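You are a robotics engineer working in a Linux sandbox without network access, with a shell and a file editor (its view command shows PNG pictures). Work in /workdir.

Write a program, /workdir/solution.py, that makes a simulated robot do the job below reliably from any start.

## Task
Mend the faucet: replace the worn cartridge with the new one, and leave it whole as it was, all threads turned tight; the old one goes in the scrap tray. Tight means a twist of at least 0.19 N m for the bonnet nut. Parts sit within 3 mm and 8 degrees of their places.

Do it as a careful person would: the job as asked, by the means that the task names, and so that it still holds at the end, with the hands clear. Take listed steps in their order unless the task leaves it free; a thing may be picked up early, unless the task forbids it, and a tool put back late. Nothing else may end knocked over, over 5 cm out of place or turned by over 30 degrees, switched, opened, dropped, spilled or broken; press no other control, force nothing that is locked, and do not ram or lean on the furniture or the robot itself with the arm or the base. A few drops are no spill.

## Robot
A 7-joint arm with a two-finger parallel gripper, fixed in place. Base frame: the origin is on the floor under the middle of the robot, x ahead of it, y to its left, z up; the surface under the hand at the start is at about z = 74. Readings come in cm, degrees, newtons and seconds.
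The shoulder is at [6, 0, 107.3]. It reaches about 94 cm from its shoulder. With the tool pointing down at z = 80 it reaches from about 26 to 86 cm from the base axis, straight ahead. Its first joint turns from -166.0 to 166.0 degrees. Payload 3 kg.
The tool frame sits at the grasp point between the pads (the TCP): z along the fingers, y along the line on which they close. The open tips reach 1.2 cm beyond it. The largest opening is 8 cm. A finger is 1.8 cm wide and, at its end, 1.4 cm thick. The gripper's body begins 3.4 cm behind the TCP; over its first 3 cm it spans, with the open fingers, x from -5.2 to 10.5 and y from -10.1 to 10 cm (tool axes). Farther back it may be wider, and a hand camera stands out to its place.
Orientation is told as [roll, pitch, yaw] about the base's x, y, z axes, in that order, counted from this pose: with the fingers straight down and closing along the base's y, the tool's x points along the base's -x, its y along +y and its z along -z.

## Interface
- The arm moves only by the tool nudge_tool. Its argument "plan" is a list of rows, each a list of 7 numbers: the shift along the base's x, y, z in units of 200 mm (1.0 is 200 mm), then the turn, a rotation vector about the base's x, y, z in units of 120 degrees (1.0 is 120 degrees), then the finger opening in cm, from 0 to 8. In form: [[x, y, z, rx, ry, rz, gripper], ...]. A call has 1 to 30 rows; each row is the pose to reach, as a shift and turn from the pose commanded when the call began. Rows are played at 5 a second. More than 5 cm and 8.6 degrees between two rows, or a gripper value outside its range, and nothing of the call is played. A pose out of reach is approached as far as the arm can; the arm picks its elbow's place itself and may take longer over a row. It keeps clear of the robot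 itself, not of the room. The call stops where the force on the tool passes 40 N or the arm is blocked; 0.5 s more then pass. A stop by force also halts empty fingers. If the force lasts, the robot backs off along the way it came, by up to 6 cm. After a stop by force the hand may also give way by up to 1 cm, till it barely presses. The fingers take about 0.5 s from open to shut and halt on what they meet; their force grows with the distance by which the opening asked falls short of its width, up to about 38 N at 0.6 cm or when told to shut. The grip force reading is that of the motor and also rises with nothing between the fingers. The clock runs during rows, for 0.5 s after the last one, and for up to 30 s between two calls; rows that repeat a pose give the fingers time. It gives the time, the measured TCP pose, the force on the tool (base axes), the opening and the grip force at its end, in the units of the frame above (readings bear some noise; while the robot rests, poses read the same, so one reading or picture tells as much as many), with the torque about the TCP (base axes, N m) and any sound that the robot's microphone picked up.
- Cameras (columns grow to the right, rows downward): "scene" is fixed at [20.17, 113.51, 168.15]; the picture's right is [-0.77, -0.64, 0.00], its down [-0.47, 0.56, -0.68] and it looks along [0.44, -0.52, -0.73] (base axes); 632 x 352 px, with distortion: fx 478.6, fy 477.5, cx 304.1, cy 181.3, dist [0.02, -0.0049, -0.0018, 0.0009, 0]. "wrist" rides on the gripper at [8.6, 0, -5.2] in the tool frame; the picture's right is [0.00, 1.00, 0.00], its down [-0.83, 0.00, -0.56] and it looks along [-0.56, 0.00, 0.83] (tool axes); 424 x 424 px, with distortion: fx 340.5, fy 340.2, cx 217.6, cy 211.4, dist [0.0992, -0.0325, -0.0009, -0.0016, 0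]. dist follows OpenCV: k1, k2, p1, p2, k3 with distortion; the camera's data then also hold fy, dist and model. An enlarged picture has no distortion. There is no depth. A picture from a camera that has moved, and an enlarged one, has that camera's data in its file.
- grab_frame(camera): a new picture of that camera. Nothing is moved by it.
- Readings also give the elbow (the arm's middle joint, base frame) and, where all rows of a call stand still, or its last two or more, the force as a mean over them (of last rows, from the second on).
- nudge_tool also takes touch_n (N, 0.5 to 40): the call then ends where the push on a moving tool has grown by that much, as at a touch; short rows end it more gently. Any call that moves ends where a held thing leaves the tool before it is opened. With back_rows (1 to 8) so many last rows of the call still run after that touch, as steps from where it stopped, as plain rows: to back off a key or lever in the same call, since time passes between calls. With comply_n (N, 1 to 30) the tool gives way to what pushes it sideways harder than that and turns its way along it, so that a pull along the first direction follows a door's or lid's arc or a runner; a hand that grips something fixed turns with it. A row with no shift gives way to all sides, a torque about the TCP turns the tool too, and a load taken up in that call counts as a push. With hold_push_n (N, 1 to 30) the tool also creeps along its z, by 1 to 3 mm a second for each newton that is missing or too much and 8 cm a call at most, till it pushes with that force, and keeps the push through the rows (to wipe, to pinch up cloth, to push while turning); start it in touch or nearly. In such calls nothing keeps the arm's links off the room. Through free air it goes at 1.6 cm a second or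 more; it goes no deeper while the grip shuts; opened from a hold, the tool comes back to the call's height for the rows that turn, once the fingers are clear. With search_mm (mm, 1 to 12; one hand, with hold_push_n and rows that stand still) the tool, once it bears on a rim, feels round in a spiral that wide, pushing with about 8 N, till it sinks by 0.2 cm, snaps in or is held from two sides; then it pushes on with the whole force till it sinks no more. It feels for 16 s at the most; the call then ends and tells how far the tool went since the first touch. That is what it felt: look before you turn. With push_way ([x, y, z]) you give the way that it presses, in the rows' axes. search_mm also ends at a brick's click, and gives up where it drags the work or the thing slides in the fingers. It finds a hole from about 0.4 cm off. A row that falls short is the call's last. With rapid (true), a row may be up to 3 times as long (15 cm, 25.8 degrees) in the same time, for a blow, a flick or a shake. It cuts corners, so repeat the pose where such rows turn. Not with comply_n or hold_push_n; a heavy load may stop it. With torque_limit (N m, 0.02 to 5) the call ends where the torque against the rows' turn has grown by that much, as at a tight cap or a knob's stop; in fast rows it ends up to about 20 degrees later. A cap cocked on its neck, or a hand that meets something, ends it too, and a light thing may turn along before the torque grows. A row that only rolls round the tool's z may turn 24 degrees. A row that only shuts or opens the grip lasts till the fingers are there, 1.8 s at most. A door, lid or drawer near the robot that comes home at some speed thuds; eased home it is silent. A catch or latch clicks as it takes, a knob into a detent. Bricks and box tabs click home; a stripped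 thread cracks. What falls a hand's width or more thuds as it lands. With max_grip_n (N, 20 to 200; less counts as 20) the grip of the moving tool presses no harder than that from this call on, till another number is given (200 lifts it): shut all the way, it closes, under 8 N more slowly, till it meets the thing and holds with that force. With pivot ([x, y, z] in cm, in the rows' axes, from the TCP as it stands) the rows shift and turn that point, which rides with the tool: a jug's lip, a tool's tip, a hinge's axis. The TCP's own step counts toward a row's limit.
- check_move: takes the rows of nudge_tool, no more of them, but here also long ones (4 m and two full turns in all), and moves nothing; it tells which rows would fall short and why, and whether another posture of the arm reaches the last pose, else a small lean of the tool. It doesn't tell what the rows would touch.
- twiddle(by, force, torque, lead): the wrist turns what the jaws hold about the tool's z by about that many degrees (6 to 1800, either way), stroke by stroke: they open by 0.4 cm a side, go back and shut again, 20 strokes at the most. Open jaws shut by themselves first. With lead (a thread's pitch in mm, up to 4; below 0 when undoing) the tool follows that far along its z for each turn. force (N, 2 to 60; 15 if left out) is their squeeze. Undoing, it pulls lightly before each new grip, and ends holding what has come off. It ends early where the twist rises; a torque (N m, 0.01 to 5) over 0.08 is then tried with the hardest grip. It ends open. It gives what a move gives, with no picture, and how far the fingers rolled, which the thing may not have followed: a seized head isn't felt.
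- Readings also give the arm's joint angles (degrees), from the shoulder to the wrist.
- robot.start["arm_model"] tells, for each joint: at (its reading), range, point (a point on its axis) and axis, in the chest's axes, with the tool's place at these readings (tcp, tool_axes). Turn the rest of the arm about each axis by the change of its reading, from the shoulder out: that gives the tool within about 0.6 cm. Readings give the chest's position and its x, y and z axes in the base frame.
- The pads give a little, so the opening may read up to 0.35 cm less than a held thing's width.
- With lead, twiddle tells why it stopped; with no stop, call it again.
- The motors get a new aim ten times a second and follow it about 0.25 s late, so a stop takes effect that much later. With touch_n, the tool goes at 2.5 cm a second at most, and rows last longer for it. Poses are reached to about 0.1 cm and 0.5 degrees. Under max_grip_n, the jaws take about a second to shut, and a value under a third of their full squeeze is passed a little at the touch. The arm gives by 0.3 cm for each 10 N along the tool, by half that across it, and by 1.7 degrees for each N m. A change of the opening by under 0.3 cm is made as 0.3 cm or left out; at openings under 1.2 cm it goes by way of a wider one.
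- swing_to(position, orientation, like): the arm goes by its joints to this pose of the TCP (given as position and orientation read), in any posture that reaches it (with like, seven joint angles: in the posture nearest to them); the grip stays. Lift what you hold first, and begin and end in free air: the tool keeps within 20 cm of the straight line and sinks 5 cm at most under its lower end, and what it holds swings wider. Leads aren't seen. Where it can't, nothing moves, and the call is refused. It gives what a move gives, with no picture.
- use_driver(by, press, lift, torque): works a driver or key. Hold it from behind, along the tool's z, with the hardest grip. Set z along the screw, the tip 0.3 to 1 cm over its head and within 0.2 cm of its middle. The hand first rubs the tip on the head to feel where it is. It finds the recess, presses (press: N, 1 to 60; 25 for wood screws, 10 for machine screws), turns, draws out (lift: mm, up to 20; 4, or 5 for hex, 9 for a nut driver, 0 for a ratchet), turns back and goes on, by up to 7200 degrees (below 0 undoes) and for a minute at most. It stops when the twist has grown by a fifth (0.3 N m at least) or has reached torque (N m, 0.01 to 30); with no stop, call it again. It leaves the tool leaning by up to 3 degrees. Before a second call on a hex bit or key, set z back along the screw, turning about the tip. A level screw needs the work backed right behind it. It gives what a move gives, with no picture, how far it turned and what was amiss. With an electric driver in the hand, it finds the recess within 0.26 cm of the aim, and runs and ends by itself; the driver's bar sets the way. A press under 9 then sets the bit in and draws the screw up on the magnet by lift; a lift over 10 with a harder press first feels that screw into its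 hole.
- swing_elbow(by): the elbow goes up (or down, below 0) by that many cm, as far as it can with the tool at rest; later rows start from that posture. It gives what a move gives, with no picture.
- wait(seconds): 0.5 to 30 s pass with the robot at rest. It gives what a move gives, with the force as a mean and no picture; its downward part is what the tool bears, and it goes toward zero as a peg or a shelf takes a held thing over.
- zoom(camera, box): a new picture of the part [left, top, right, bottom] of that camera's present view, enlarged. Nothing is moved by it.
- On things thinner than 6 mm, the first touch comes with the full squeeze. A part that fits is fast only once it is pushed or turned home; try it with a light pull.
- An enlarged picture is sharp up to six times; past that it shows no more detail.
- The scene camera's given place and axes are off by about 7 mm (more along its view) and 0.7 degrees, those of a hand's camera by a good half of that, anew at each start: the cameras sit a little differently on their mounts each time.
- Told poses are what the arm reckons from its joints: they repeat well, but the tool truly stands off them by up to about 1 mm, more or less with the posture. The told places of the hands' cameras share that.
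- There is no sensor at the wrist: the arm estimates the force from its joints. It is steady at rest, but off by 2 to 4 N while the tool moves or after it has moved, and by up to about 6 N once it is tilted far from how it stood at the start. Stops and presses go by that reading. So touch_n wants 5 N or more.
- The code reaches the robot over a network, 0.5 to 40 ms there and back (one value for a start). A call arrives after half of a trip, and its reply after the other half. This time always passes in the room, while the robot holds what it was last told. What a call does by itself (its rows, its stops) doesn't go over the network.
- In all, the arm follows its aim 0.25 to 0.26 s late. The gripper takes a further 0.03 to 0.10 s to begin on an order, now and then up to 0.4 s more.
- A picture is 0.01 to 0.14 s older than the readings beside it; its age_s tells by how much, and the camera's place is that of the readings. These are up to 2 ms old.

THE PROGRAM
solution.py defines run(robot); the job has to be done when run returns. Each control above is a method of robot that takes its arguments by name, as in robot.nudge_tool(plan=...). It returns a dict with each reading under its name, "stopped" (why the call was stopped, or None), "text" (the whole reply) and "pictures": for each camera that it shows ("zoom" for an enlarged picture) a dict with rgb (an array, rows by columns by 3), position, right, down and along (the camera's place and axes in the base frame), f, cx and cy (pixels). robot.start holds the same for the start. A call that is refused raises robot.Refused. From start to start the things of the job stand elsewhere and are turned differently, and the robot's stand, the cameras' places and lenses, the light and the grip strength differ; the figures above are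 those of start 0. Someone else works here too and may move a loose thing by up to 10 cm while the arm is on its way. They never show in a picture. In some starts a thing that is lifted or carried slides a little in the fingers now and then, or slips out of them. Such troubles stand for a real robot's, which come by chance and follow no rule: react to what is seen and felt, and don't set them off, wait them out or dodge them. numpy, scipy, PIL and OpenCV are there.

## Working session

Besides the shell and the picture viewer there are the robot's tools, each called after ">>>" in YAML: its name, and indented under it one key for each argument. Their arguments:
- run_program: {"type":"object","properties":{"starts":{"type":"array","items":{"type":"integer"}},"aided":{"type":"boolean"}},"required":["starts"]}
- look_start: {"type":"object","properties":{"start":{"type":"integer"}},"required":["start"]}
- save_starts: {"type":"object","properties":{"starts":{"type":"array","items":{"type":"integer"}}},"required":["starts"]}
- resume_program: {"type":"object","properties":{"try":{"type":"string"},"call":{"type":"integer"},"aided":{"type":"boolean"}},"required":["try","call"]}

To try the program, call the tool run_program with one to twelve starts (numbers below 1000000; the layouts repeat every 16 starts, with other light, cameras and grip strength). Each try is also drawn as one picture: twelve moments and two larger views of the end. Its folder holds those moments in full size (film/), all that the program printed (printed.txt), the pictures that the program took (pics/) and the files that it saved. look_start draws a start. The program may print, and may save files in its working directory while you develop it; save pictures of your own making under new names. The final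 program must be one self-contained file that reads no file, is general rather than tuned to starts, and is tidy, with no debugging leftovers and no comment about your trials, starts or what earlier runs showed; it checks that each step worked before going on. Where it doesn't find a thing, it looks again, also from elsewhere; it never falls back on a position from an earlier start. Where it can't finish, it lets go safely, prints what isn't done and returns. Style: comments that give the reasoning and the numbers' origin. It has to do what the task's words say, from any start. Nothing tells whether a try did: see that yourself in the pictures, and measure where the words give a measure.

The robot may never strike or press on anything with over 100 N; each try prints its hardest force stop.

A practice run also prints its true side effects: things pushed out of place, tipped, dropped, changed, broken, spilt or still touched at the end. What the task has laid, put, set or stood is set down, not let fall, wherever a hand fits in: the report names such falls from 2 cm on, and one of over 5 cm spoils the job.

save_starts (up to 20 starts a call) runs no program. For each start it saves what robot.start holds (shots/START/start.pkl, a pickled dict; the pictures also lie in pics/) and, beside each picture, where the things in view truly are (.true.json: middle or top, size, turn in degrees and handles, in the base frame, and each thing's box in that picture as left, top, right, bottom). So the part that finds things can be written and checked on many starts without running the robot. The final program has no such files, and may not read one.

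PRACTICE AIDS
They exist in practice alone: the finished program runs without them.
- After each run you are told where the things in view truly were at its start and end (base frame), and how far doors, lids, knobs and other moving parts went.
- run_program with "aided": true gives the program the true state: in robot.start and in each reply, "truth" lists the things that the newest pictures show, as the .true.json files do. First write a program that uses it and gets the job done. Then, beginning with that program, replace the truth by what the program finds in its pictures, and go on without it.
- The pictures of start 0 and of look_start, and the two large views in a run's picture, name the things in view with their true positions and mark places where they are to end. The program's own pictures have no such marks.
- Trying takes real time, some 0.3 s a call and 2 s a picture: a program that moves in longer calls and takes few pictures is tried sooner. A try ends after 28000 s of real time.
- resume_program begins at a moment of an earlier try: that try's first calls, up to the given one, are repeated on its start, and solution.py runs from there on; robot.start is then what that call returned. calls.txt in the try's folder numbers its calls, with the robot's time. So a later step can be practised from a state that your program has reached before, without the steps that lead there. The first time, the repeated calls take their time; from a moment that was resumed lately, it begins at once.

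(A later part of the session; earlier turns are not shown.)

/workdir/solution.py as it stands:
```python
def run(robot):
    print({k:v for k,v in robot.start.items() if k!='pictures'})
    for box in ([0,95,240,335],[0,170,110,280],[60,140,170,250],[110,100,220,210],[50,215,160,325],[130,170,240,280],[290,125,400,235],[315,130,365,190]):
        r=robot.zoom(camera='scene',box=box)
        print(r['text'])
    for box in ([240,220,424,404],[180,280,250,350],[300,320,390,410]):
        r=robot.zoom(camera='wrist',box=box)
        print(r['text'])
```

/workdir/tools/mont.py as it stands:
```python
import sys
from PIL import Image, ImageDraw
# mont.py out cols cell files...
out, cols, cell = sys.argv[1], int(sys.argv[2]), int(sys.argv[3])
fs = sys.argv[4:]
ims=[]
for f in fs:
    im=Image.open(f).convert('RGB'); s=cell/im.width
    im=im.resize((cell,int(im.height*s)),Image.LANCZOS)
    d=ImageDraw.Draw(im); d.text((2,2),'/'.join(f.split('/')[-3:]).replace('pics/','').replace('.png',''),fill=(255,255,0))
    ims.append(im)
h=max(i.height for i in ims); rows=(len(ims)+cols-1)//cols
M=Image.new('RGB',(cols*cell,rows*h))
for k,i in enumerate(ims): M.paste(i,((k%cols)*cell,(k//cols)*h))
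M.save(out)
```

View /workdir/tmp/m.png

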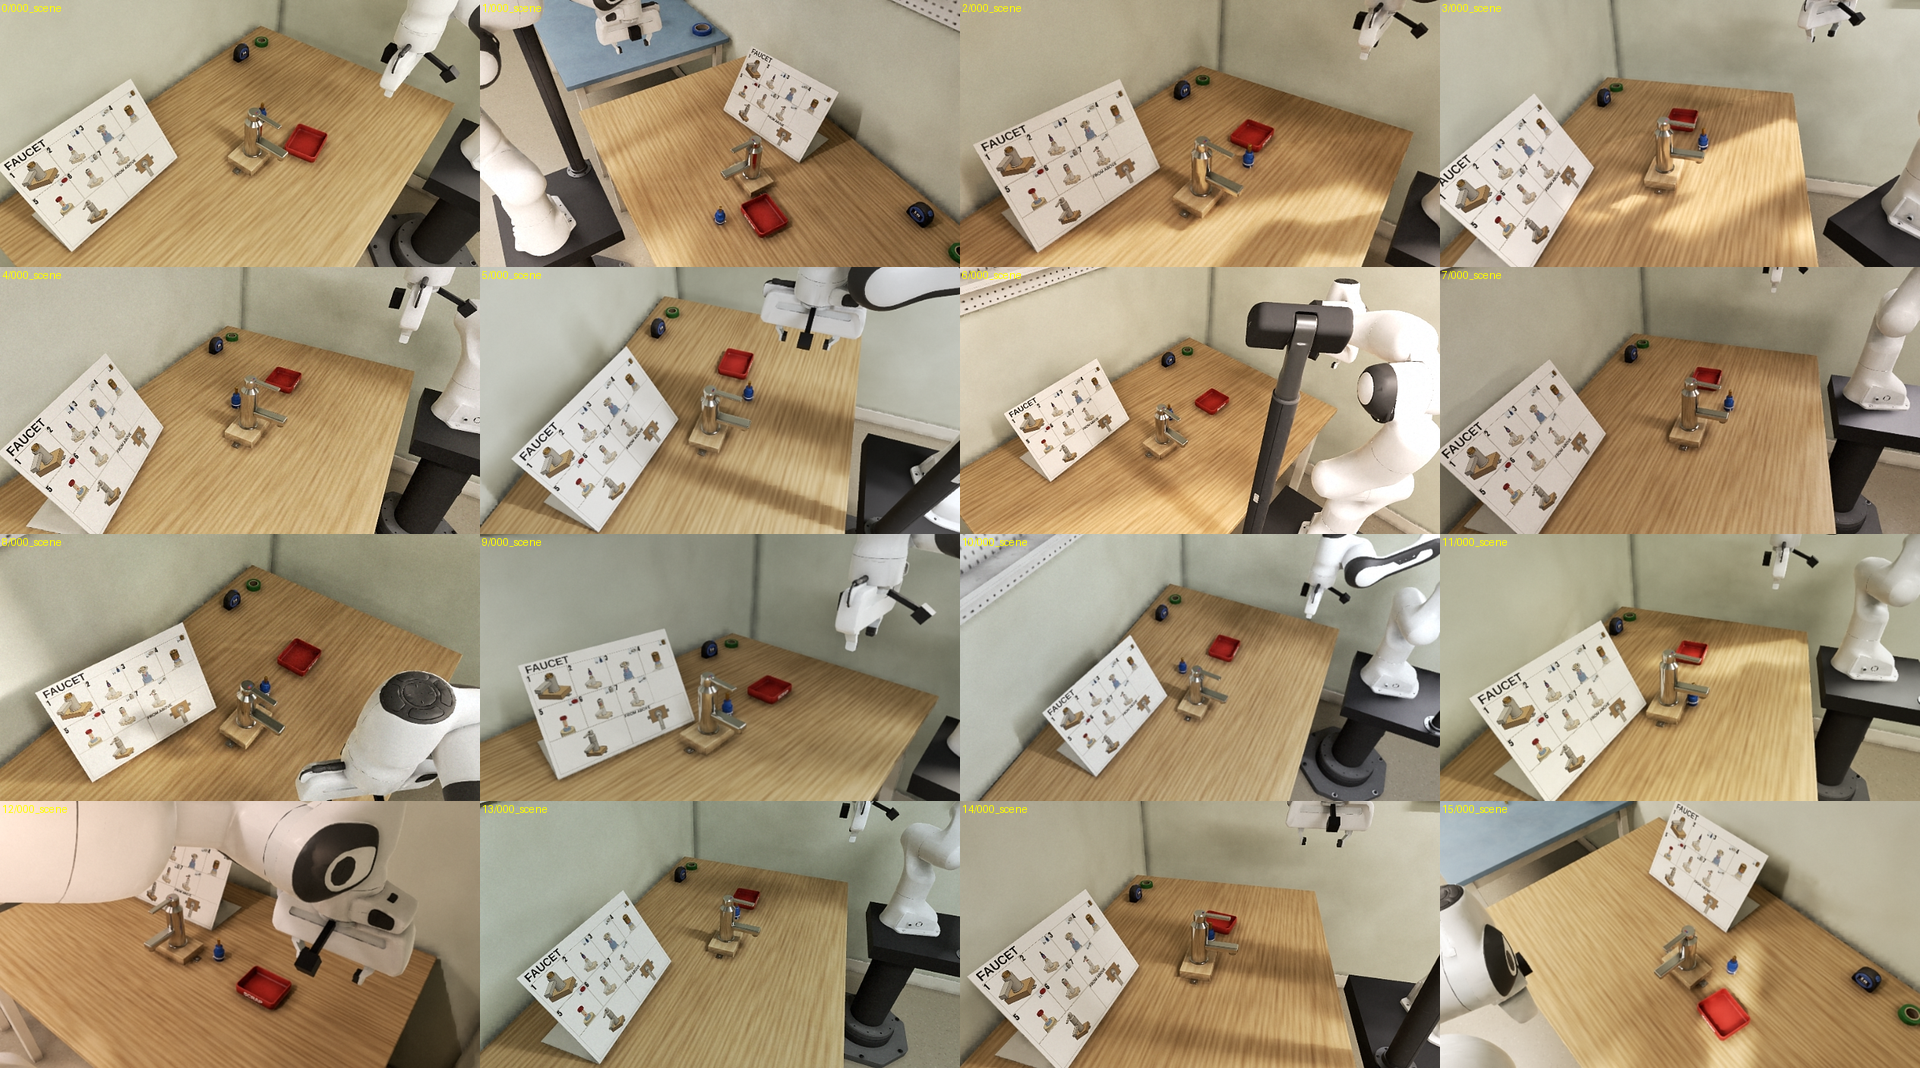

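View /workdir/tmp/m2.png

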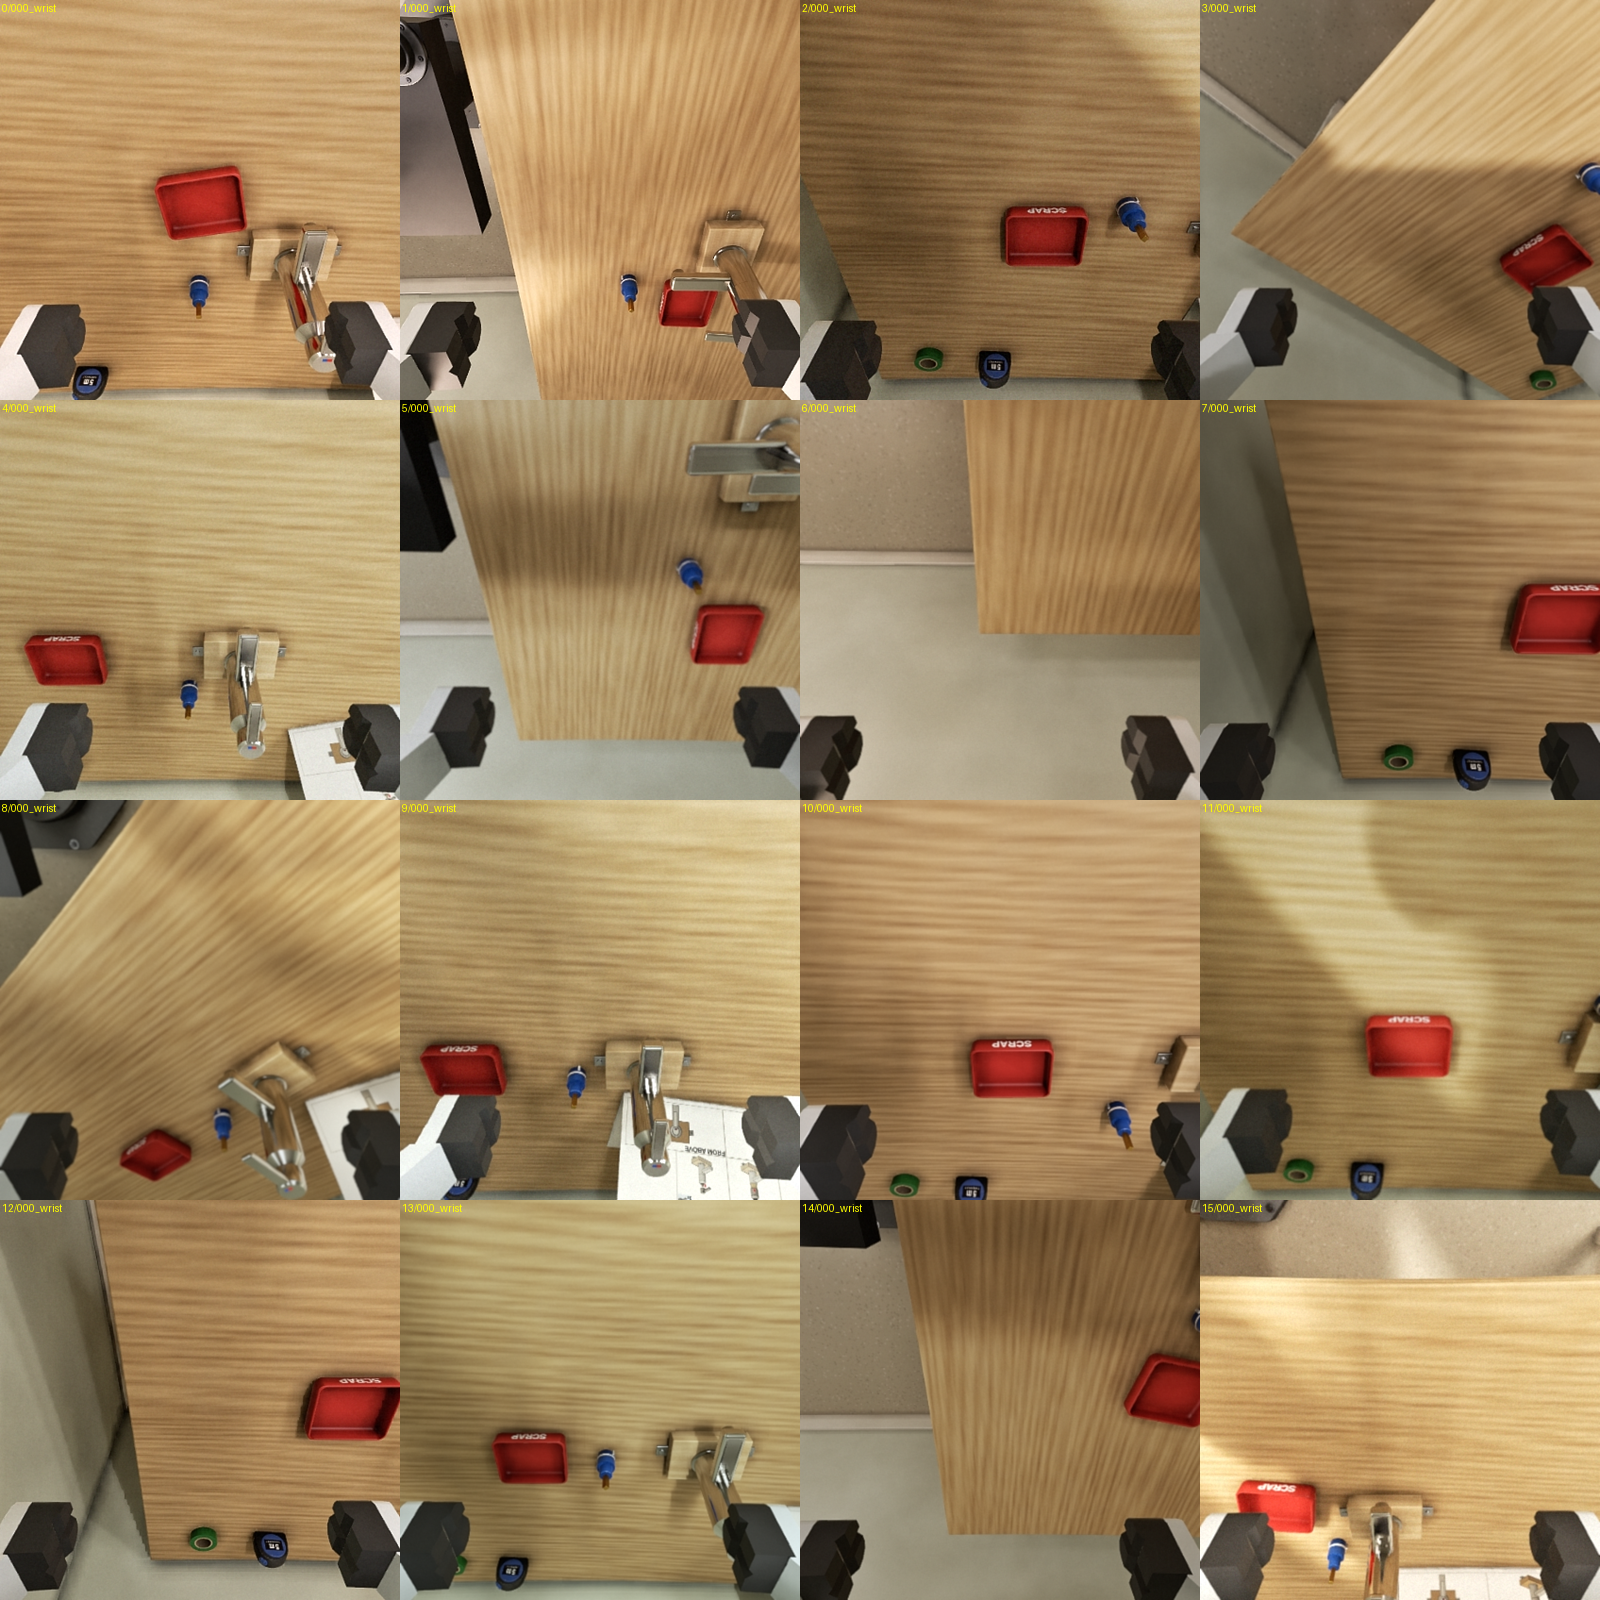

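```bash
cd /workdir; python3 - <<'E'
import pickle, numpy as np
np.set_printoptions(precision=3,suppress=True)
for i in range(16):
    s=pickle.load(open(f'shots/{i}/start.pkl','rb'))
    w=s['pictures']['wrist']; c=s['pictures']['scene']
    R=np.diag([-1,1,-1.])
    print(i,R@(np.array(w['position'])-s['position']),R@w['along'],R@w['right'],w['f'],w['cx'],w['cy'],w['dist'],w['rgb'].shape,'|',c['f'],c['rgb'].shape,c['dist'])
print(s.keys(), w.keys()); print(s['text']); print(s['arm_model'])
E
cat shots/0/pics/000_wrist.true.json; cat runs/002_start0/pics/010_zoom.json
```

```text
0 [ 8.66 -0.03 -5.14] [-0.562  0.     0.827] [-0.     1.    -0.001] 340.5 217.6 211.4 [ 0.099 -0.033 -0.001 -0.002  0.   ] (424, 424, 3) | 478.6 (352, 632, 3) [ 0.02  -0.005 -0.002  0.001  0.   ]
1 [ 8.69 -0.1  -5.13] [-0.561  0.     0.828] [0.001 1.    0.   ] 340.5 217.6 211.4 [ 0.099 -0.033 -0.001 -0.002  0.   ] (424, 424, 3) | 478.6 (352, 632, 3) [ 0.02  -0.005 -0.002  0.001  0.   ]
2 [ 8.63  0.03 -5.11] [-0.563  0.002  0.826] [-0.002  1.    -0.003] 340.5 217.6 211.4 [ 0.099 -0.033 -0.001 -0.002  0.   ] (424, 424, 3) | 478.6 (352, 632, 3) [ 0.02  -0.005 -0.002  0.001  0.   ]
3 [ 8.71  0.05 -5.13] [-0.564 -0.     0.826] [0.001 1.    0.002] 340.5 217.6 211.4 [ 0.099 -0.033 -0.001 -0.002  0.   ] (424, 424, 3) | 449.9 (352, 632, 3) [ 0.02  -0.005 -0.002  0.001  0.   ]
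4 [ 8.59 -0.05 -5.16] [-0.562  0.001  0.827] [ 0.001  1.    -0.001] 340.5 217.6 211.4 [ 0.099 -0.033 -0.001 -0.002  0.   ] (424, 424, 3) | 444.2 (352, 632, 3) [ 0.02  -0.005 -0.002  0.001  0.   ]
5 [ 8.68  0.06 -5.13] [-0.562  0.     0.827] [-0.001  1.    -0.001] 340.5 217.6 211.4 [ 0.099 -0.033 -0.001 -0.002  0.   ] (424, 424, 3) | 438.4 (352, 632, 3) [ 0.02  -0.005 -0.002  0.001  0.   ]
6 [ 8.61 -0.05 -5.16] [-0.561 -0.     0.828] [0. 1. 0.] 340.5 217.6 211.4 [ 0.099 -0.033 -0.001 -0.002  0.   ] (424, 424, 3) | 478.6 (352, 632, 3) [ 0.02  -0.005 -0.002  0.001  0.   ]
7 [ 8.58 -0.02 -5.14] [-0.563  0.     0.827] [0.001 1.    0.001] 340.5 217.6 211.4 [ 0.099 -0.033 -0.001 -0.002  0.   ] (424, 424, 3) | 442.4 (352, 632, 3) [ 0.02  -0.005 -0.002  0.001  0.   ]
8 [ 8.7   0.   -5.16] [-0.562  0.002  0.827] [ 0.001  1.    -0.002] 340.5 217.6 211.4 [ 0.099 -0.033 -0.001 -0.002  0.   ] (424, 424, 3) | 478.6 (352, 632, 3) [ 0.02  -0.005 -0.002  0.001  0.   ]
9 [ 8.67 -0.06 -5.15] [-0.563  0.001  0.827] [ 0.     1.    -0.001] 340.5 217.6 211.4 [ 0.099 -0.033 -0.001 -0.002  0.   ] (424, 424, 3) | 478.6 (352, 632, 3) [ 0.02  -0.005 -0.002  0.001  0.   ]
10 [ 8.59  0.06 -5.14] [-0.561 -0.001  0.828] [-0.     1.     0.001] 340.5 217.6 211.4 [ 0.099 -0.033 -0.001 -0.002  0.   ] (424, 424, 3) | 478.6 (352, 632, 3) [ 0.02  -0.005 -0.002  0.001  0.   ]
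11 [ 8.68  0.06 -5.14] [-0.563  0.     0.827] [0.001 1.    0.   ] 340.5 217.6 211.4 [ 0.099 -0.033 -0.001 -0.002  0.   ] (424, 424, 3) | 431.1 (352, 632, 3) [ 0.02  -0.005 -0.002  0.001  0.   ]
12 [ 8.66  0.03 -5.17] [-0.562 -0.001  0.827] [-0.001  1.     0.001] 340.5 217.6 211.4 [ 0.099 -0.033 -0.001 -0.002  0.   ] (424, 424, 3) | 478.6 (352, 632, 3) [ 0.02  -0.005 -0.002  0.001  0.   ]
13 [ 8.65  0.06 -5.16] [-0.562  0.002  0.827] [ 0.001  1.    -0.002] 340.5 217.6 211.4 [ 0.099 -0.033 -0.001 -0.002  0.   ] (424, 424, 3) | 407.6 (352, 632, 3) [ 0.02  -0.005 -0.002  0.001  0.   ]
14 [ 8.64  0.03 -5.16] [-0.561  0.001  0.828] [ 0.     1.    -0.001] 340.5 217.6 211.4 [ 0.099 -0.033 -0.001 -0.002  0.   ] (424, 424, 3) | 421.8 (352, 632, 3) [ 0.02  -0.005 -0.002  0.001  0.   ]
15 [ 8.68 -0.01 -5.17] [-0.562 -0.     0.827] [0. 1. 0.] 340.5 217.6 211.4 [ 0.099 -0.033 -0.001 -0.002  0.   ] (424, 424, 3) | 457.7 (352, 632, 3) [ 0.02  -0.005 -0.002  0.001  0.   ]
dict_keys(['stopped', 'text', 't', 'position', 'orientation', 'contact_force', 'wrist_torque', 'grip_width', 'grasp_force', 'joint angles', 'elbow', 'chest position', 'chest axes', 'pictures', 'arm_model']) dict_keys(['position', 'right', 'down', 'along', 'f', 'cx', 'cy', 'fy', 'dist', 'model', 'age_s', 'rgb'])
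t: 0.0
position: [19.01, 48.8, 109.97]
orientation: [0.0, 0.0, 0.0]
contact_force: [0.0, -0.2, 0.1]
wrist_torque: [0.03, -0.01, 0.0]
grip_width: 7.99
grasp_force: 0.0
joint angles: [74.6, -8.5, 0.4, 124.0, 0.1, 64.4, 75.0]
elbow: [6.89, 3.39, 139.78]
chest position: [-0.0, 0.0, 107.29]
chest axes: [[1.0, 0.0, 0.0], [0.0, 1.0, 0.0], [0.0, 0.0, 1.0]]
{'at': [74.63, -8.49, 0.42, 124.02, 0.06, 64.42, 75.02], 'range': [[-164.0, 164.0], [-99.0, 99.0], [-164.0, 164.0], [6.0, 174.0], [-164.0, 164.0], [-33.0, 179.0], [-209.0, 119.0]], 'point': [[6.0, 0.0, 0.0], [6.0, 0.0, 0.0], [4.76, -4.5, 31.25], [6.87, 3.39, 32.47], [16.74, 40.3, 23.36], [16.74, 40.3, 23.36], [19.01, 48.81, 12.67]], 'axis': [[0.0, 0.0, 1.0], [-0.9642, 0.2651, 0.0], [-0.0391, -0.1423, 0.9891], [-0.9661, 0.258, -0.0011], [0.2333, 0.8716, -0.4311], [-0.966, 0.2585, -0.0002], [0.0004, 0.0007, -1.0]], 'slides': [False, False, False, False, False, False, False], 'tcp': [19.02, 48.81, 2.67], 'tool_axes': [[-1.0, 0.0, -0.0004], [0.0, 1.0, 0.0007], [0.0004, 0.0007, -1.0]]}
{"time_s": 0.0, "things": [{"name": "new cartridge", "centre": [73.1, 33.8, 78.1], "size": [4.0, 3.5, 8.2], "yaw": 94.0, "tilt": 0, "foot_top_z": [74.0, 82.2], "box": [200, 291, 222, 338]}, {"name": "faucet handle", "centre": [61.4, 50.0, 93.2], "size": [4.0, 11.2, 2.7], "yaw": -90.0, "tilt": 3, "foot_top_z": [91.6, 94.9], "box": [322, 329, 357, 395]}, {"name": "trim dome", "centre": [65.0, 50.0, 88.7], "size": [5.5, 5.5, 6.4], "yaw": -90.0, "tilt": 0, "foot_top_z": [85.5, 91.9], "box": [304, 307, 349, 366]}, {"name": "scrap tray", "top": [53.7, 34.6, 74.4], "size": [12.2, 10.2], "yaw": 100.0}, {"name": "scrap tray", "centre": [53.7, 34.6, 75.5], "size": [13.0, 11.0, 3.0], "yaw": 100.0, "tilt": 0, "foot_top_z": [74.0, 77.0], "box": [164, 175, 261, 255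]}]}{"position": [25.06, 34.83, 117.14], "right": [0.0002, 1.0, 0.0006], "down": [0.8269, -0.0005, 0.5625], "along": [0.5625, 0.0004, -0.8269], "f": 2071.8, "cx": 227.2, "cy": -412.2, "age_s": 0.037}
```

View /workdir/runs/002_start0/film.png

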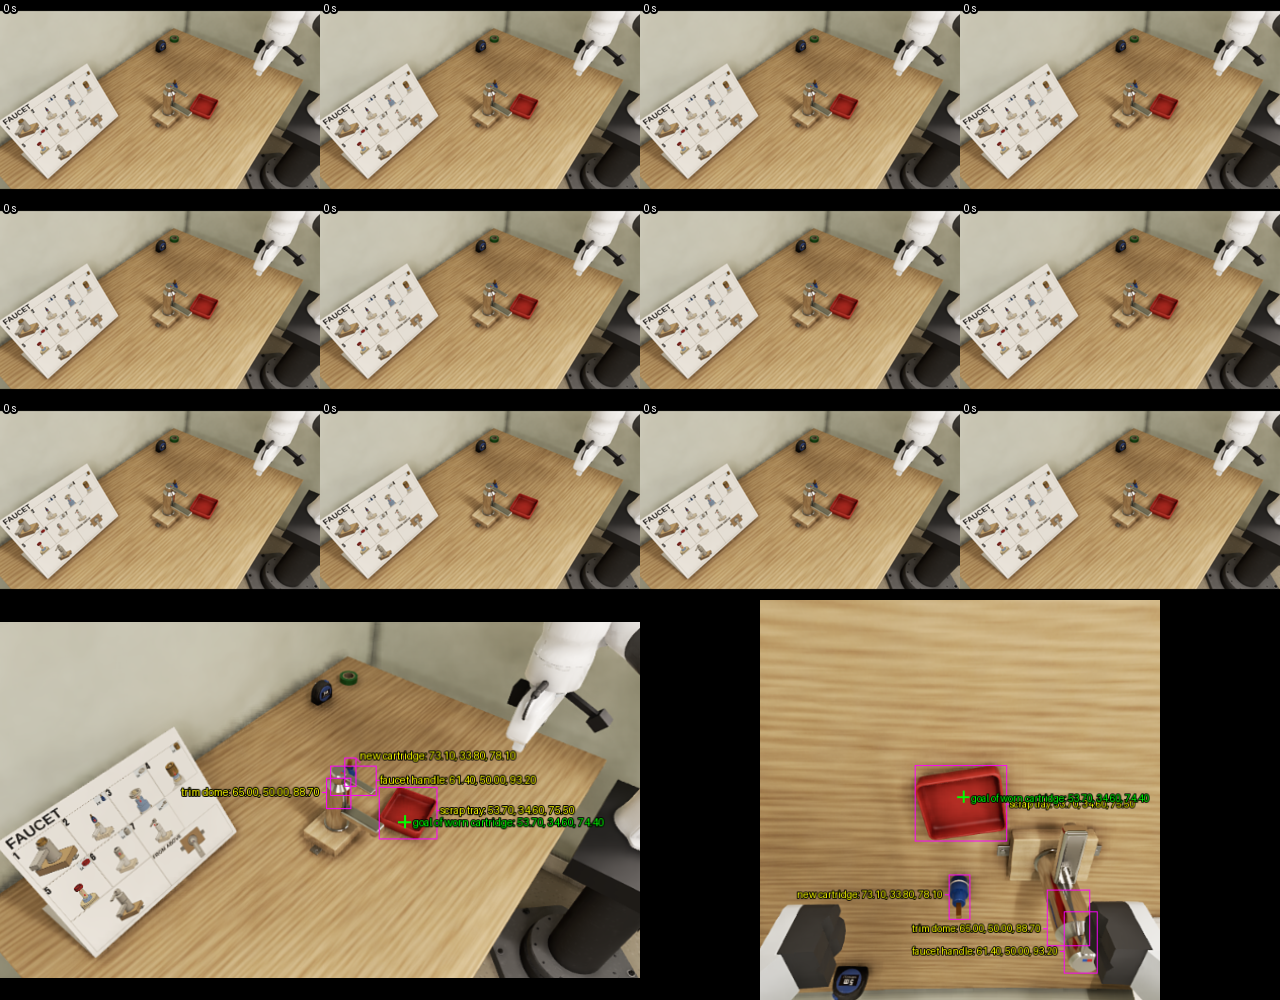

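```bash
cd /workdir; mkdir -p dev; cat > dev/lib0.py <<'E'
import numpy as np, cv2, pickle
from scipy.spatial.transform import Rotation as Rot
np.set_printoptions(precision=2,suppress=True,linewidth=160)
R0=np.diag([-1.,1,-1])
def Rz(d): return Rot.from_euler('z',d,degrees=True).as_matrix()
def Ry(d): return Rot.from_euler('y',d,degrees=True).as_matrix()
def tool(yaw,lean=0): return Rz(yaw)@Ry(-lean)@R0
def ori(r): return Rot.from_euler('xyz',r['orientation'],degrees=True).as_matrix()@R0
class Arm:
    def __init__(s,robot,g=None):
        s.robot=robot; s.r=robot.start; s.p=np.array(s.r['position'],float); s.R=ori(s.r); s.g=8. if g is None else g; s.n=0
    def log(s,tag,r):
        s.r=r; s.n+=1
        print(s.n,tag,'t',r['t'],'p',r['position'],'o',r['orientation'],'F',r['contact_force'],'T',r['wrist_torque'],'w',r['grip_width'],r['grasp_force'],'j',r['joint angles'],'STOP' if r['stopped'] else '',r['stopped'] or '', list(r.get('pictures',{}) or []))
        known=('t:','position:','orientation:','contact_force:','wrist_torque:','grip_width:','grasp_force:','joint angles:','elbow:','chest ')
        ex=[l for l in r['text'].split('\n') if not l.startswith(known)]
        if ex: print('     |',' | '.join(ex))
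        return r
    def sync(s):
        s.p=np.array(s.r['position'],float); s.R=ori(s.r)
    def go(s,p=None,R=None,g=None,step=3.,n=None,hold=0,tag='go',**kw):
        p=s.p if p is None else np.array(p,float); R=s.R if R is None else R
        if g is not None: s.g=g
        while True:
            d=p-s.p; rv=np.degrees(Rot.from_matrix(R@s.R.T).as_rotvec())
            k=n or max(1,int(np.ceil(max(np.linalg.norm(d)/step,np.linalg.norm(rv)/8))))
            m=min(k,30-hold)
            rows=[[*(d*i/k/20),*(rv*i/k/120),s.g] for i in range(1,m+1)]
            rows+=[rows[-1]]*hold
            r=s.log(tag,s.robot.nudge_tool(plan=[[float(x) for x in w] for w in rows],**kw))
            if r['stopped'] or 'hold_push_n' in kw or 'comply_n' in kw: s.sync(); return r
            s.p=s.p+d*m/k; s.R=Rot.from_rotvec(np.radians(rv*m/k)).as_matrix()@s.R
            if m==k: return r
    def by(s,d,**kw): return s.go(s.p+np.array(d,float),**kw)
    def turn(s,deg,**kw): return s.go(R=Rz(deg)@s.R,**kw)
    def grip(s,g,**kw): return s.go(g=g,tag='grip',hold=2,**kw)
    def call(s,name,**kw):
        r=s.log(name+str(kw),getattr(s.robot,name)(**kw)); s.sync(); return r
    def pic(s,cam='wrist'):
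        r=s.robot.grab_frame(camera=cam); s.n+=1; s.last=r
        print(s.n,'pic',cam)
        for t in r.get('truth',[]): print('      ',t)
        return r['pictures'][cam]
    def zoom(s,cam,P,half):
        c=s.cam(cam); v=np.array(P)-c['position']; z=v@c['along']
        u=c['cx']+c['f']*(v@c['right'])/z; w=c['cy']+c['f']*(v@c['down'])/z; h=max(half*c['f']/z,30)
        H,W=c['rgb'].shape[:2]
        a=W/H
        box=[int(max(0,u-h*a)),int(max(0,w-h)),int(min(W,u+h*a)),int(min(H,w+h))]
        r=s.robot.zoom(camera=cam,box=box); s.n+=1; print(s.n,'zoom',cam,box)
        for t in r.get('truth',[]): print('      ',t)
        return r['pictures']['zoom']
    def cam(s,cam):
        if cam=='scene':
            return dict(position=np.array([20.17,113.51,168.15]),right=np.array([-0.7672,-0.6414,0]),down=np.array([-0.4686,0.5605,-0.6829]),along=np.array([0.438,-0.5239,-0.7305]),f=478.6,cx=304.1,cy=181.3,rgb=np.zeros((352,632,3)))
        R=ori(s.r)
        return dict(position=np.array(s.r['position'])+R@[8.64,0,-5.15],right=R@[0,1,0],down=R@[-.827,0,-.562],along=R@[-.562,0,.827],f=340.5,cx=217.6,cy=211.4,rgb=np.zeros((424,424,3)))
def aim(P,yaw,lean,dist):
    """tool pose that puts P on the wrist camera's axis"""
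    R=tool(yaw,lean); return np.array(P)-R@np.array([-.562,0,.827])*dist-R@[8.64,0,-5.15],R
E
python3 - <<'E'
import numpy as np
c=dict(position=np.array([20.17,113.51,168.15]),right=np.array([-0.7672,-0.6414,0]),down=np.array([-0.4686,0.5605,-0.6829]),along=np.array([0.438,-0.5239,-0.7305]),f=478.6,cx=304.1,cy=181.3)
def ray(u,v,z):
    d=c['along']+c['right']*(u-c['cx'])/c['f']+c['down']*(v-c['cy'])/c['f']; return c['position']+d*(z-c['position'][2])/d[2]
print(ray(95,331,74),ray(233,207,74),ray(172,104,95),ray(0,205,95), ray(345,34,74), ray(597,133,74), ray(476,352,74),ray(318,70,76),ray(344,55,75))
E
cat > dev/e1.py <<'E'
def run(robot):
    a=Arm(robot)
    a.go([45,55,112],tool(30))
    a.go(*aim([86,82,85],25,20,42))
    a.pic()
    for x in (20,150,280):
        for y in (80,200):
            robot.zoom(camera='wrist',box=[x,y,x+130,y+130])
E
cat dev/lib0.py dev/e1.py > solution.py
```

```text
[ 82.65897207 106.69329078  74.        ] [84.82217706 64.60254636 74.        ] [105.73248709  61.9215771   95.        ] [106.5230158 105.0302163  95.       ] [113.65722708 -22.41980912  74.        ] [ 22.41416842 -24.95767129  74.        ] [19.71662671 59.92720101 74.        ] [104.74464881   5.05010466  76.        ] [104.41859427  -9.2630456   75.        ]
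```

>>> run_program:
  starts: [0]
  aided: true

```text
start 0: the program ran to its end; ended at 4 s after 9 calls; force stops 0; side effects: none; picture: runs/003_start0/film.png
truly, at the start (base frame, cm): new cartridge middle [73.1, 33.8, 78.1], turned 94.0 degrees; faucet handle middle [61.4, 50.0, 93.2], turned -90.0 degrees; trim dome middle [65.0, 50.0, 88.7], turned -90.0 degrees; scrap tray top [53.7, 34.6, 74.4], turned 100.0 degrees; scrap tray middle [53.7, 34.6, 75.5], turned 100.0 degrees
truly, at the end (base frame, cm): faucet handle middle [61.4, 50.0, 93.2], turned -90.0 degrees; trim dome middle [65.0, 50.0, 88.7], turned -90.0 degrees; scrap tray top [53.7, 34.6, 74.4], turned 100.0 degrees
1 go t 2.1 p [45.02, 55.03, 112.0] o [-0.1, -0.1, 30.1] F [0.5, -1.1, -1.1] T [-0.01, -0.06, -0.11] w 8.0 0.1 j [51.7, 21.9, 3.7, 81.6, -1.6, 76.6, 25.5]   []
     | joints allow a turn about the tool's z of: [100.0, -240.0]
2 go t 4.2 p [55.4, 64.06, 109.66] o [0.1, -11.2, 27.3] F [0.1, 0.8, 1.1] T [-0.15, -0.03, -0.14] w 8.0 0.0 j [53.3, 62.5, 1.4, 19.0, -6.2, 88.5, 26.2]   []
     | out of reach, approached as far as the arm can: row 5 (row 5: the arm is stretched; short by 0.3 cm and 0.0 degrees) | joints allow a turn about the tool's z of: [90.0, -240.0]
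3 pic wrist
       {'name': 'new cartridge', 'centre': [73.1, 33.8, 78.1], 'size': [4.0, 3.5, 8.2], 'yaw': 94.0, 'tilt': 0, 'foot_top_z': [74.0, 82.2]}
       {'name': 'faucet handle', 'centre': [61.4, 50.0, 93.2], 'size': [4.0, 11.2, 2.7], 'yaw': -90.0, 'tilt': 3, 'foot_top_z': [91.6, 94.9]}
       {'name': 'trim dome', 'centre': [65.0, 50.0, 88.7], 'size': [5.5, 5.5, 6.4], 'yaw': -90.0, 'tilt': 0, 'foot_top_z': [85.5, 91.9]}
       {'name': 'scrap tray', 'top': [53.7, 34.6, 74.4], 'size': [12.2, 10.2], 'yaw': 100.0}
```

```bash
cd /workdir; ls runs/003_start0/pics; python3 tools/mont.py tmp/m.png 4 480 runs/003_start0/pics/00[1-9]*.png
```

```text
000_scene.json
000_scene.png
000_wrist.json
000_wrist.png
003_wrist.json
003_wrist.png
004_zoom.json
004_zoom.png
005_zoom.json
005_zoom.png
006_zoom.json
006_zoom.png
007_zoom.json
007_zoom.png
008_zoom.json
008_zoom.png
009_zoom.json
009_zoom.png
```

View /workdir/tmp/m.png

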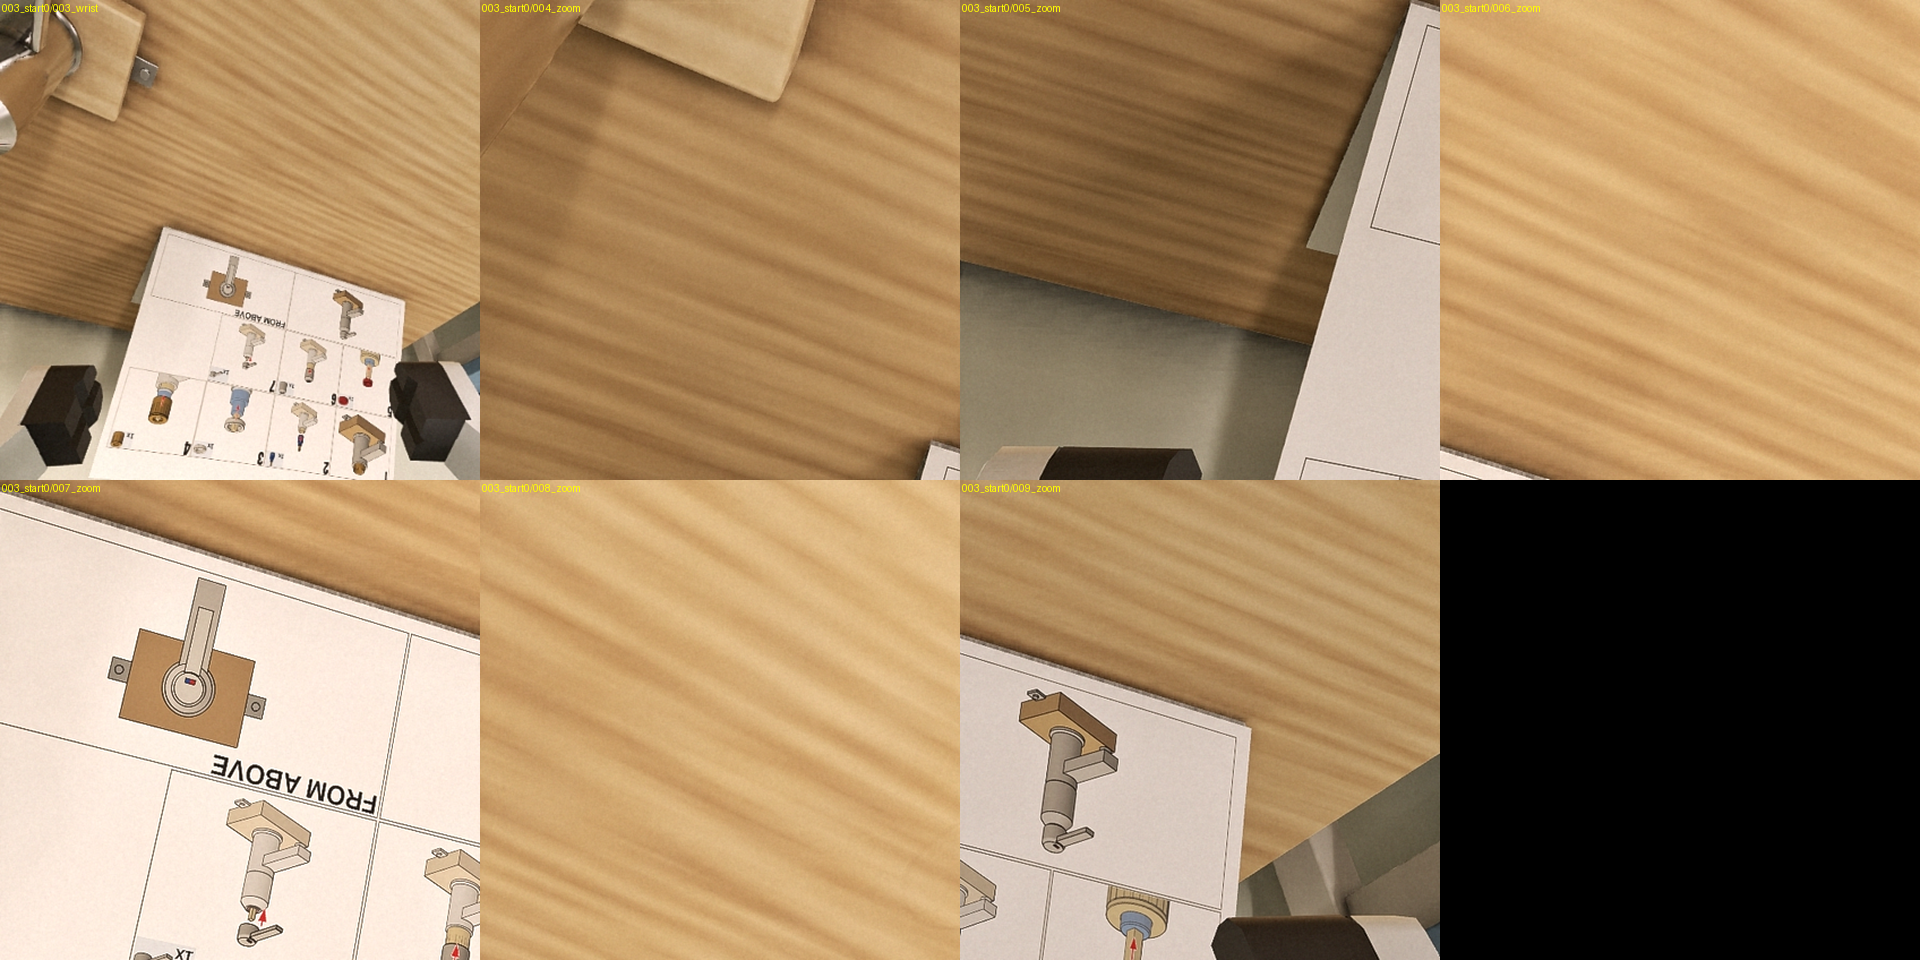

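```bash
cd /workdir; cat > dev/e1.py <<'E'
def run(robot):
    a=Arm(robot)
    for x,y in [(320,388),(267,375),(208,364),(140,358),(327,325),(276,318),(222,305),(195,395)]:
        robot.zoom(camera='wrist',box=[x-35,y-35,x+35,y+35])
    a.go(*aim([65,50,90],40,25,22))
    a.pic(); a.zoom('wrist',[65,50,91],4); a.zoom('wrist',[65,50,85],5)
    a.by([0,0,8])
    a.go(*aim([73.1,33.8,77],20,25,22))
    a.pic(); a.zoom('wrist',[73.1,33.8,78],4)
E
cat dev/lib0.py dev/e1.py > solution.py
```

```text
(no output)
```

>>> resume_program:
  try: "003_start0"
  call: 3
  aided: true

```text
start 0: the program crashed; ended at 5 s after 8 calls; force stops 0; side effects: none; picture: runs/004_start0/film.png
truly, at the start (base frame, cm): new cartridge middle [73.1, 33.8, 78.1], turned 94.0 degrees; faucet handle middle [61.4, 50.0, 93.2], turned -90.0 degrees; trim dome middle [65.0, 50.0, 88.7], turned -90.0 degrees; scrap tray top [53.7, 34.6, 74.4], turned 100.0 degrees; scrap tray middle [53.7, 34.6, 75.5], turned 100.0 degrees
truly, at the end (base frame, cm): faucet handle middle [61.4, 50.0, 93.2], turned -90.0 degrees; trim dome middle [65.0, 50.0, 88.7], turned -90.0 degrees; scrap tray top [53.7, 34.6, 74.4], turned 100.0 degrees
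Traceback (most recent call last):
  File "solution.py", line 64, in run
    robot.zoom(camera='wrist',box=[x-35,y-35,x+35,y+35])
    ~~~~~~~~~~^^^^^^^^^^^^^^^^^^^^^^^^^^^^^^^^^^^^^^^^^^
Refused: 430 is not a number from 0 to 424
```

```bash
cd /workdir; sed -i 's/(195,395)/(195,385)/' dev/e1.py; cat dev/lib0.py dev/e1.py > solution.py
```

```text
(no output)
```

>>> resume_program:
  try: "003_start0"
  call: 3
  aided: true

```text
start 0: the program ran to its end; ended at 11 s after 16 calls; force stops 0; side effects: none; picture: runs/005_start0/film.png
truly, at the start (base frame, cm): new cartridge middle [73.1, 33.8, 78.1], turned 94.0 degrees; faucet handle middle [61.4, 50.0, 93.2], turned -90.0 degrees; trim dome middle [65.0, 50.0, 88.7], turned -90.0 degrees; scrap tray top [53.7, 34.6, 74.4], turned 100.0 degrees; scrap tray middle [53.7, 34.6, 75.5], turned 100.0 degrees
truly, at the end (base frame, cm): new cartridge middle [73.1, 33.8, 78.1], turned 94.0 degrees; faucet handle middle [61.4, 50.0, 93.2], turned -90.0 degrees; trim dome middle [65.0, 50.0, 88.7], turned -90.0 degrees; scrap tray top [53.7, 34.6, 74.4], turned 100.0 degrees; scrap tray middle [53.7, 34.6, 75.5], turned 100.0 degrees
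74.0, 77.0]}
4 zoom wrist [148, 82, 286, 221]
       {'name': 'new cartridge', 'centre': [73.1, 33.8, 78.1], 'size': [4.0, 3.5, 8.2], 'yaw': 94.0, 'tilt': 0, 'foot_top_z': [74.0, 82.2]}
       {'name': 'faucet handle', 'centre': [61.4, 50.0, 93.2], 'size': [4.0, 11.2, 2.7], 'yaw': -90.0, 'tilt': 3, 'foot_top_z': [91.6, 94.9]}
       {'name': 'trim dome', 'centre': [65.0, 50.0, 88.7], 'size': [5.5, 5.5, 6.4], 'yaw': -90.0, 'tilt': 0, 'foot_top_z': [85.5, 91.9]}
       {'name': 'scrap tray', 'top': [53.7, 34.6, 74.4], 'size': [12.2, 10.2], 'yaw': 100.0}
       {'name': 'scrap tray', 'centre': [53.7, 34.6, 75.5], 'size': [13.0, 11.0, 3.0], 'yaw': 100.0, 'tilt': 0, 'foot_top_z': [74.0, 77.0]}
5 go t 8.4 p [58.18, 44.31, 108.15] o [-0.3, -24.6, 40.2] F [-0.8, 0.5, -0.6] T [-0.1, -0.04, -0.24] w 8.0 0.0 j [40.0, 12.3, 0.4, 109.3, -0.9, 33.8, 0.9]   []
     | joints allow a turn about the tool's z of: [120.0, -220.0]
6 go t 10.8 p [64.77, 30.77, 87.27] o [-0.4, -24.7, 20.0] F [0.9, -0.1, -0.8] T [0.02, 0.07, -0.11] w 8.0 0.1 j [35.6, 29.5, -8.1, 119.2, -2.7, 7.3, 12.1]   []
     | joints allow a turn about the tool's z of: [150.0, -260.0]
7 pic wrist
       {'name': 'new cartridge', 'centre': [73.1, 33.8, 78.1], 'size': [4.0, 3.5, 8.2], 'yaw': 94.0, 'tilt': 0, 'foot_top_z': [74.0, 82.2]}
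       {'name': 'faucet handle', 'centre': [61.4, 50.0, 93.2], 'size': [4.0, 11.2, 2.7], 'yaw': -90.0, 'tilt': 3, 'foot_top_z': [91.6, 94.9]}
       {'name': 'trim dome', 'centre': [65.0, 50.0, 88.7], 'size': [5.5, 5.5, 6.4], 'yaw': -90.0, 'tilt': 0, 'foot_top_z': [85.5, 91.9]}
       {'name': 'scrap tray', 'top': [53.7, 34.6, 74.4], 'size': [12.2, 10.2], 'yaw': 100.0}
       {'name': 'scrap tray', 'centre': [53.7, 34.6, 75.5], 'size': [13.0, 11.0, 3.0], 'yaw': 100.0, 'tilt': 0, 'foot_top_z': [74.0, 77.0]}
8 zoom wrist [155, 162, 282, 288]
       {'name': 'new cartridge', 'centre': [73.1, 33.8, 78.1], 'size': [4.0, 3.5, 8.2], 'yaw': 94.0, 'tilt': 0, 'foot_top_z': [74.0, 82.2]}
       {'name': 'faucet handle', 'centre': [61.4, 50.0, 93.2], 'size': [4.0, 11.2, 2.7], 'yaw': -90.0, 'tilt': 3, 'foot_top_z': [91.6, 94.9]}
       {'name': 'trim dome', 'centre': [65.0, 50.0, 88.7], 'size': [5.5, 5.5, 6.4], 'yaw': -90.0, 'tilt': 0, 'foot_top_z': [85.5, 91.9]}
       {'name': 'scrap tray', 'top': [53.7, 34.6, 74.4], 'size': [12.2, 10.2], 'yaw': 100.0}
       {'name': 'scrap tray', 'centre': [53.7, 34.6, 75.5], 'size': [13.0, 11.0, 3.0], 'yaw': 100.0, 'tilt': 0, 'foot_top_z': [74.0, 77.0]}
```

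```bash
cd /workdir; ls runs/005_start0/pics; head -c 1500 runs/005_start0/printed.txt; cat > tools/rot.py <<'E'
import sys
from PIL import Image
im=Image.open(sys.argv[1]); im.rotate(180).save(sys.argv[1])
E
python3 tools/mont.py tmp/m.png 4 480 $(ls runs/005_start0/pics/*_zoom.png | head -8); python3 tools/rot.py tmp/m.png; python3 tools/mont.py tmp/m2.png 3 600 $(ls runs/005_start0/pics/*.png | tail -5)
```

```text
003_wrist.json
003_wrist.png
004_zoom.json
004_zoom.png
005_zoom.json
005_zoom.png
006_zoom.json
006_zoom.png
007_zoom.json
007_zoom.png
008_zoom.json
008_zoom.png
009_zoom.json
009_zoom.png
010_zoom.json
010_zoom.png
011_zoom.json
011_zoom.png
014_wrist.json
014_wrist.png
015_zoom.json
015_zoom.png
016_zoom.json
016_zoom.png
019_wrist.json
019_wrist.png
020_zoom.json
020_zoom.png
1 go t 7.2 p [58.22, 44.36, 100.24] o [-0.2, -24.8, 40.2] F [-1.2, 1.0, 0.6] T [-0.16, -0.02, -0.13] w 8.0 0.1 j [40.3, 18.2, 0.1, 113.6, -0.7, 23.5, 0.7]   []
     | joints allow a turn about the tool's z of: [150.0, -240.0]
2 pic wrist
       {'name': 'new cartridge', 'centre': [73.1, 33.8, 78.1], 'size': [4.0, 3.5, 8.2], 'yaw': 94.0, 'tilt': 0, 'foot_top_z': [74.0, 82.2]}
       {'name': 'faucet handle', 'centre': [61.4, 50.0, 93.2], 'size': [4.0, 11.2, 2.7], 'yaw': -90.0, 'tilt': 3, 'foot_top_z': [91.6, 94.9]}
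       {'name': 'trim dome', 'centre': [65.0, 50.0, 88.7], 'size': [5.5, 5.5, 6.4], 'yaw': -90.0, 'tilt': 0, 'foot_top_z': [85.5, 91.9]}
       {'name': 'scrap tray', 'top': [53.7, 34.6, 74.4], 'size': [12.2, 10.2], 'yaw': 100.0}
       {'name': 'scrap tray', 'centre': [53.7, 34.6, 75.5], 'size': [13.0, 11.0, 3.0], 'yaw': 100.0, 'tilt': 0, 'foot_top_z': [74.0, 77.0]}
3 zoom wrist [153, 161, 280, 288]
       {'name': 'new cartridge', 'centre': [73.1, 33.8, 78.1], 'size': [4.0, 3.5, 8.2], 'yaw': 94.0, 'tilt': 0, 'foot_top_z': [74.0, 82.2]}
       {'name': 'faucet handle', 'centre': [61.4, 50.0, 93.2], 'size': [4.0, 11.2, 2.7], 'yaw': -90.0, 'tilt': 3, 'foot_top_z': [91.6, 94.9]}
       {'name': 'trim dome', 'centre': [65.0, 50.0, 88.7], 'size': [5.5, 5.5, 6.4], 'yaw': -90.0, 'tilt': 0, 'foot_top_z': [85.5, 91.9]}
       {'name': 'scrap tray', 'top': [53.7, 34.6, 74.4], 'size': [12.2, 10.2], 'yaw': 100.0}
       {'name': 'scrap tray', 'centre': [53.7, 34.6, 75.5], 'siz
```

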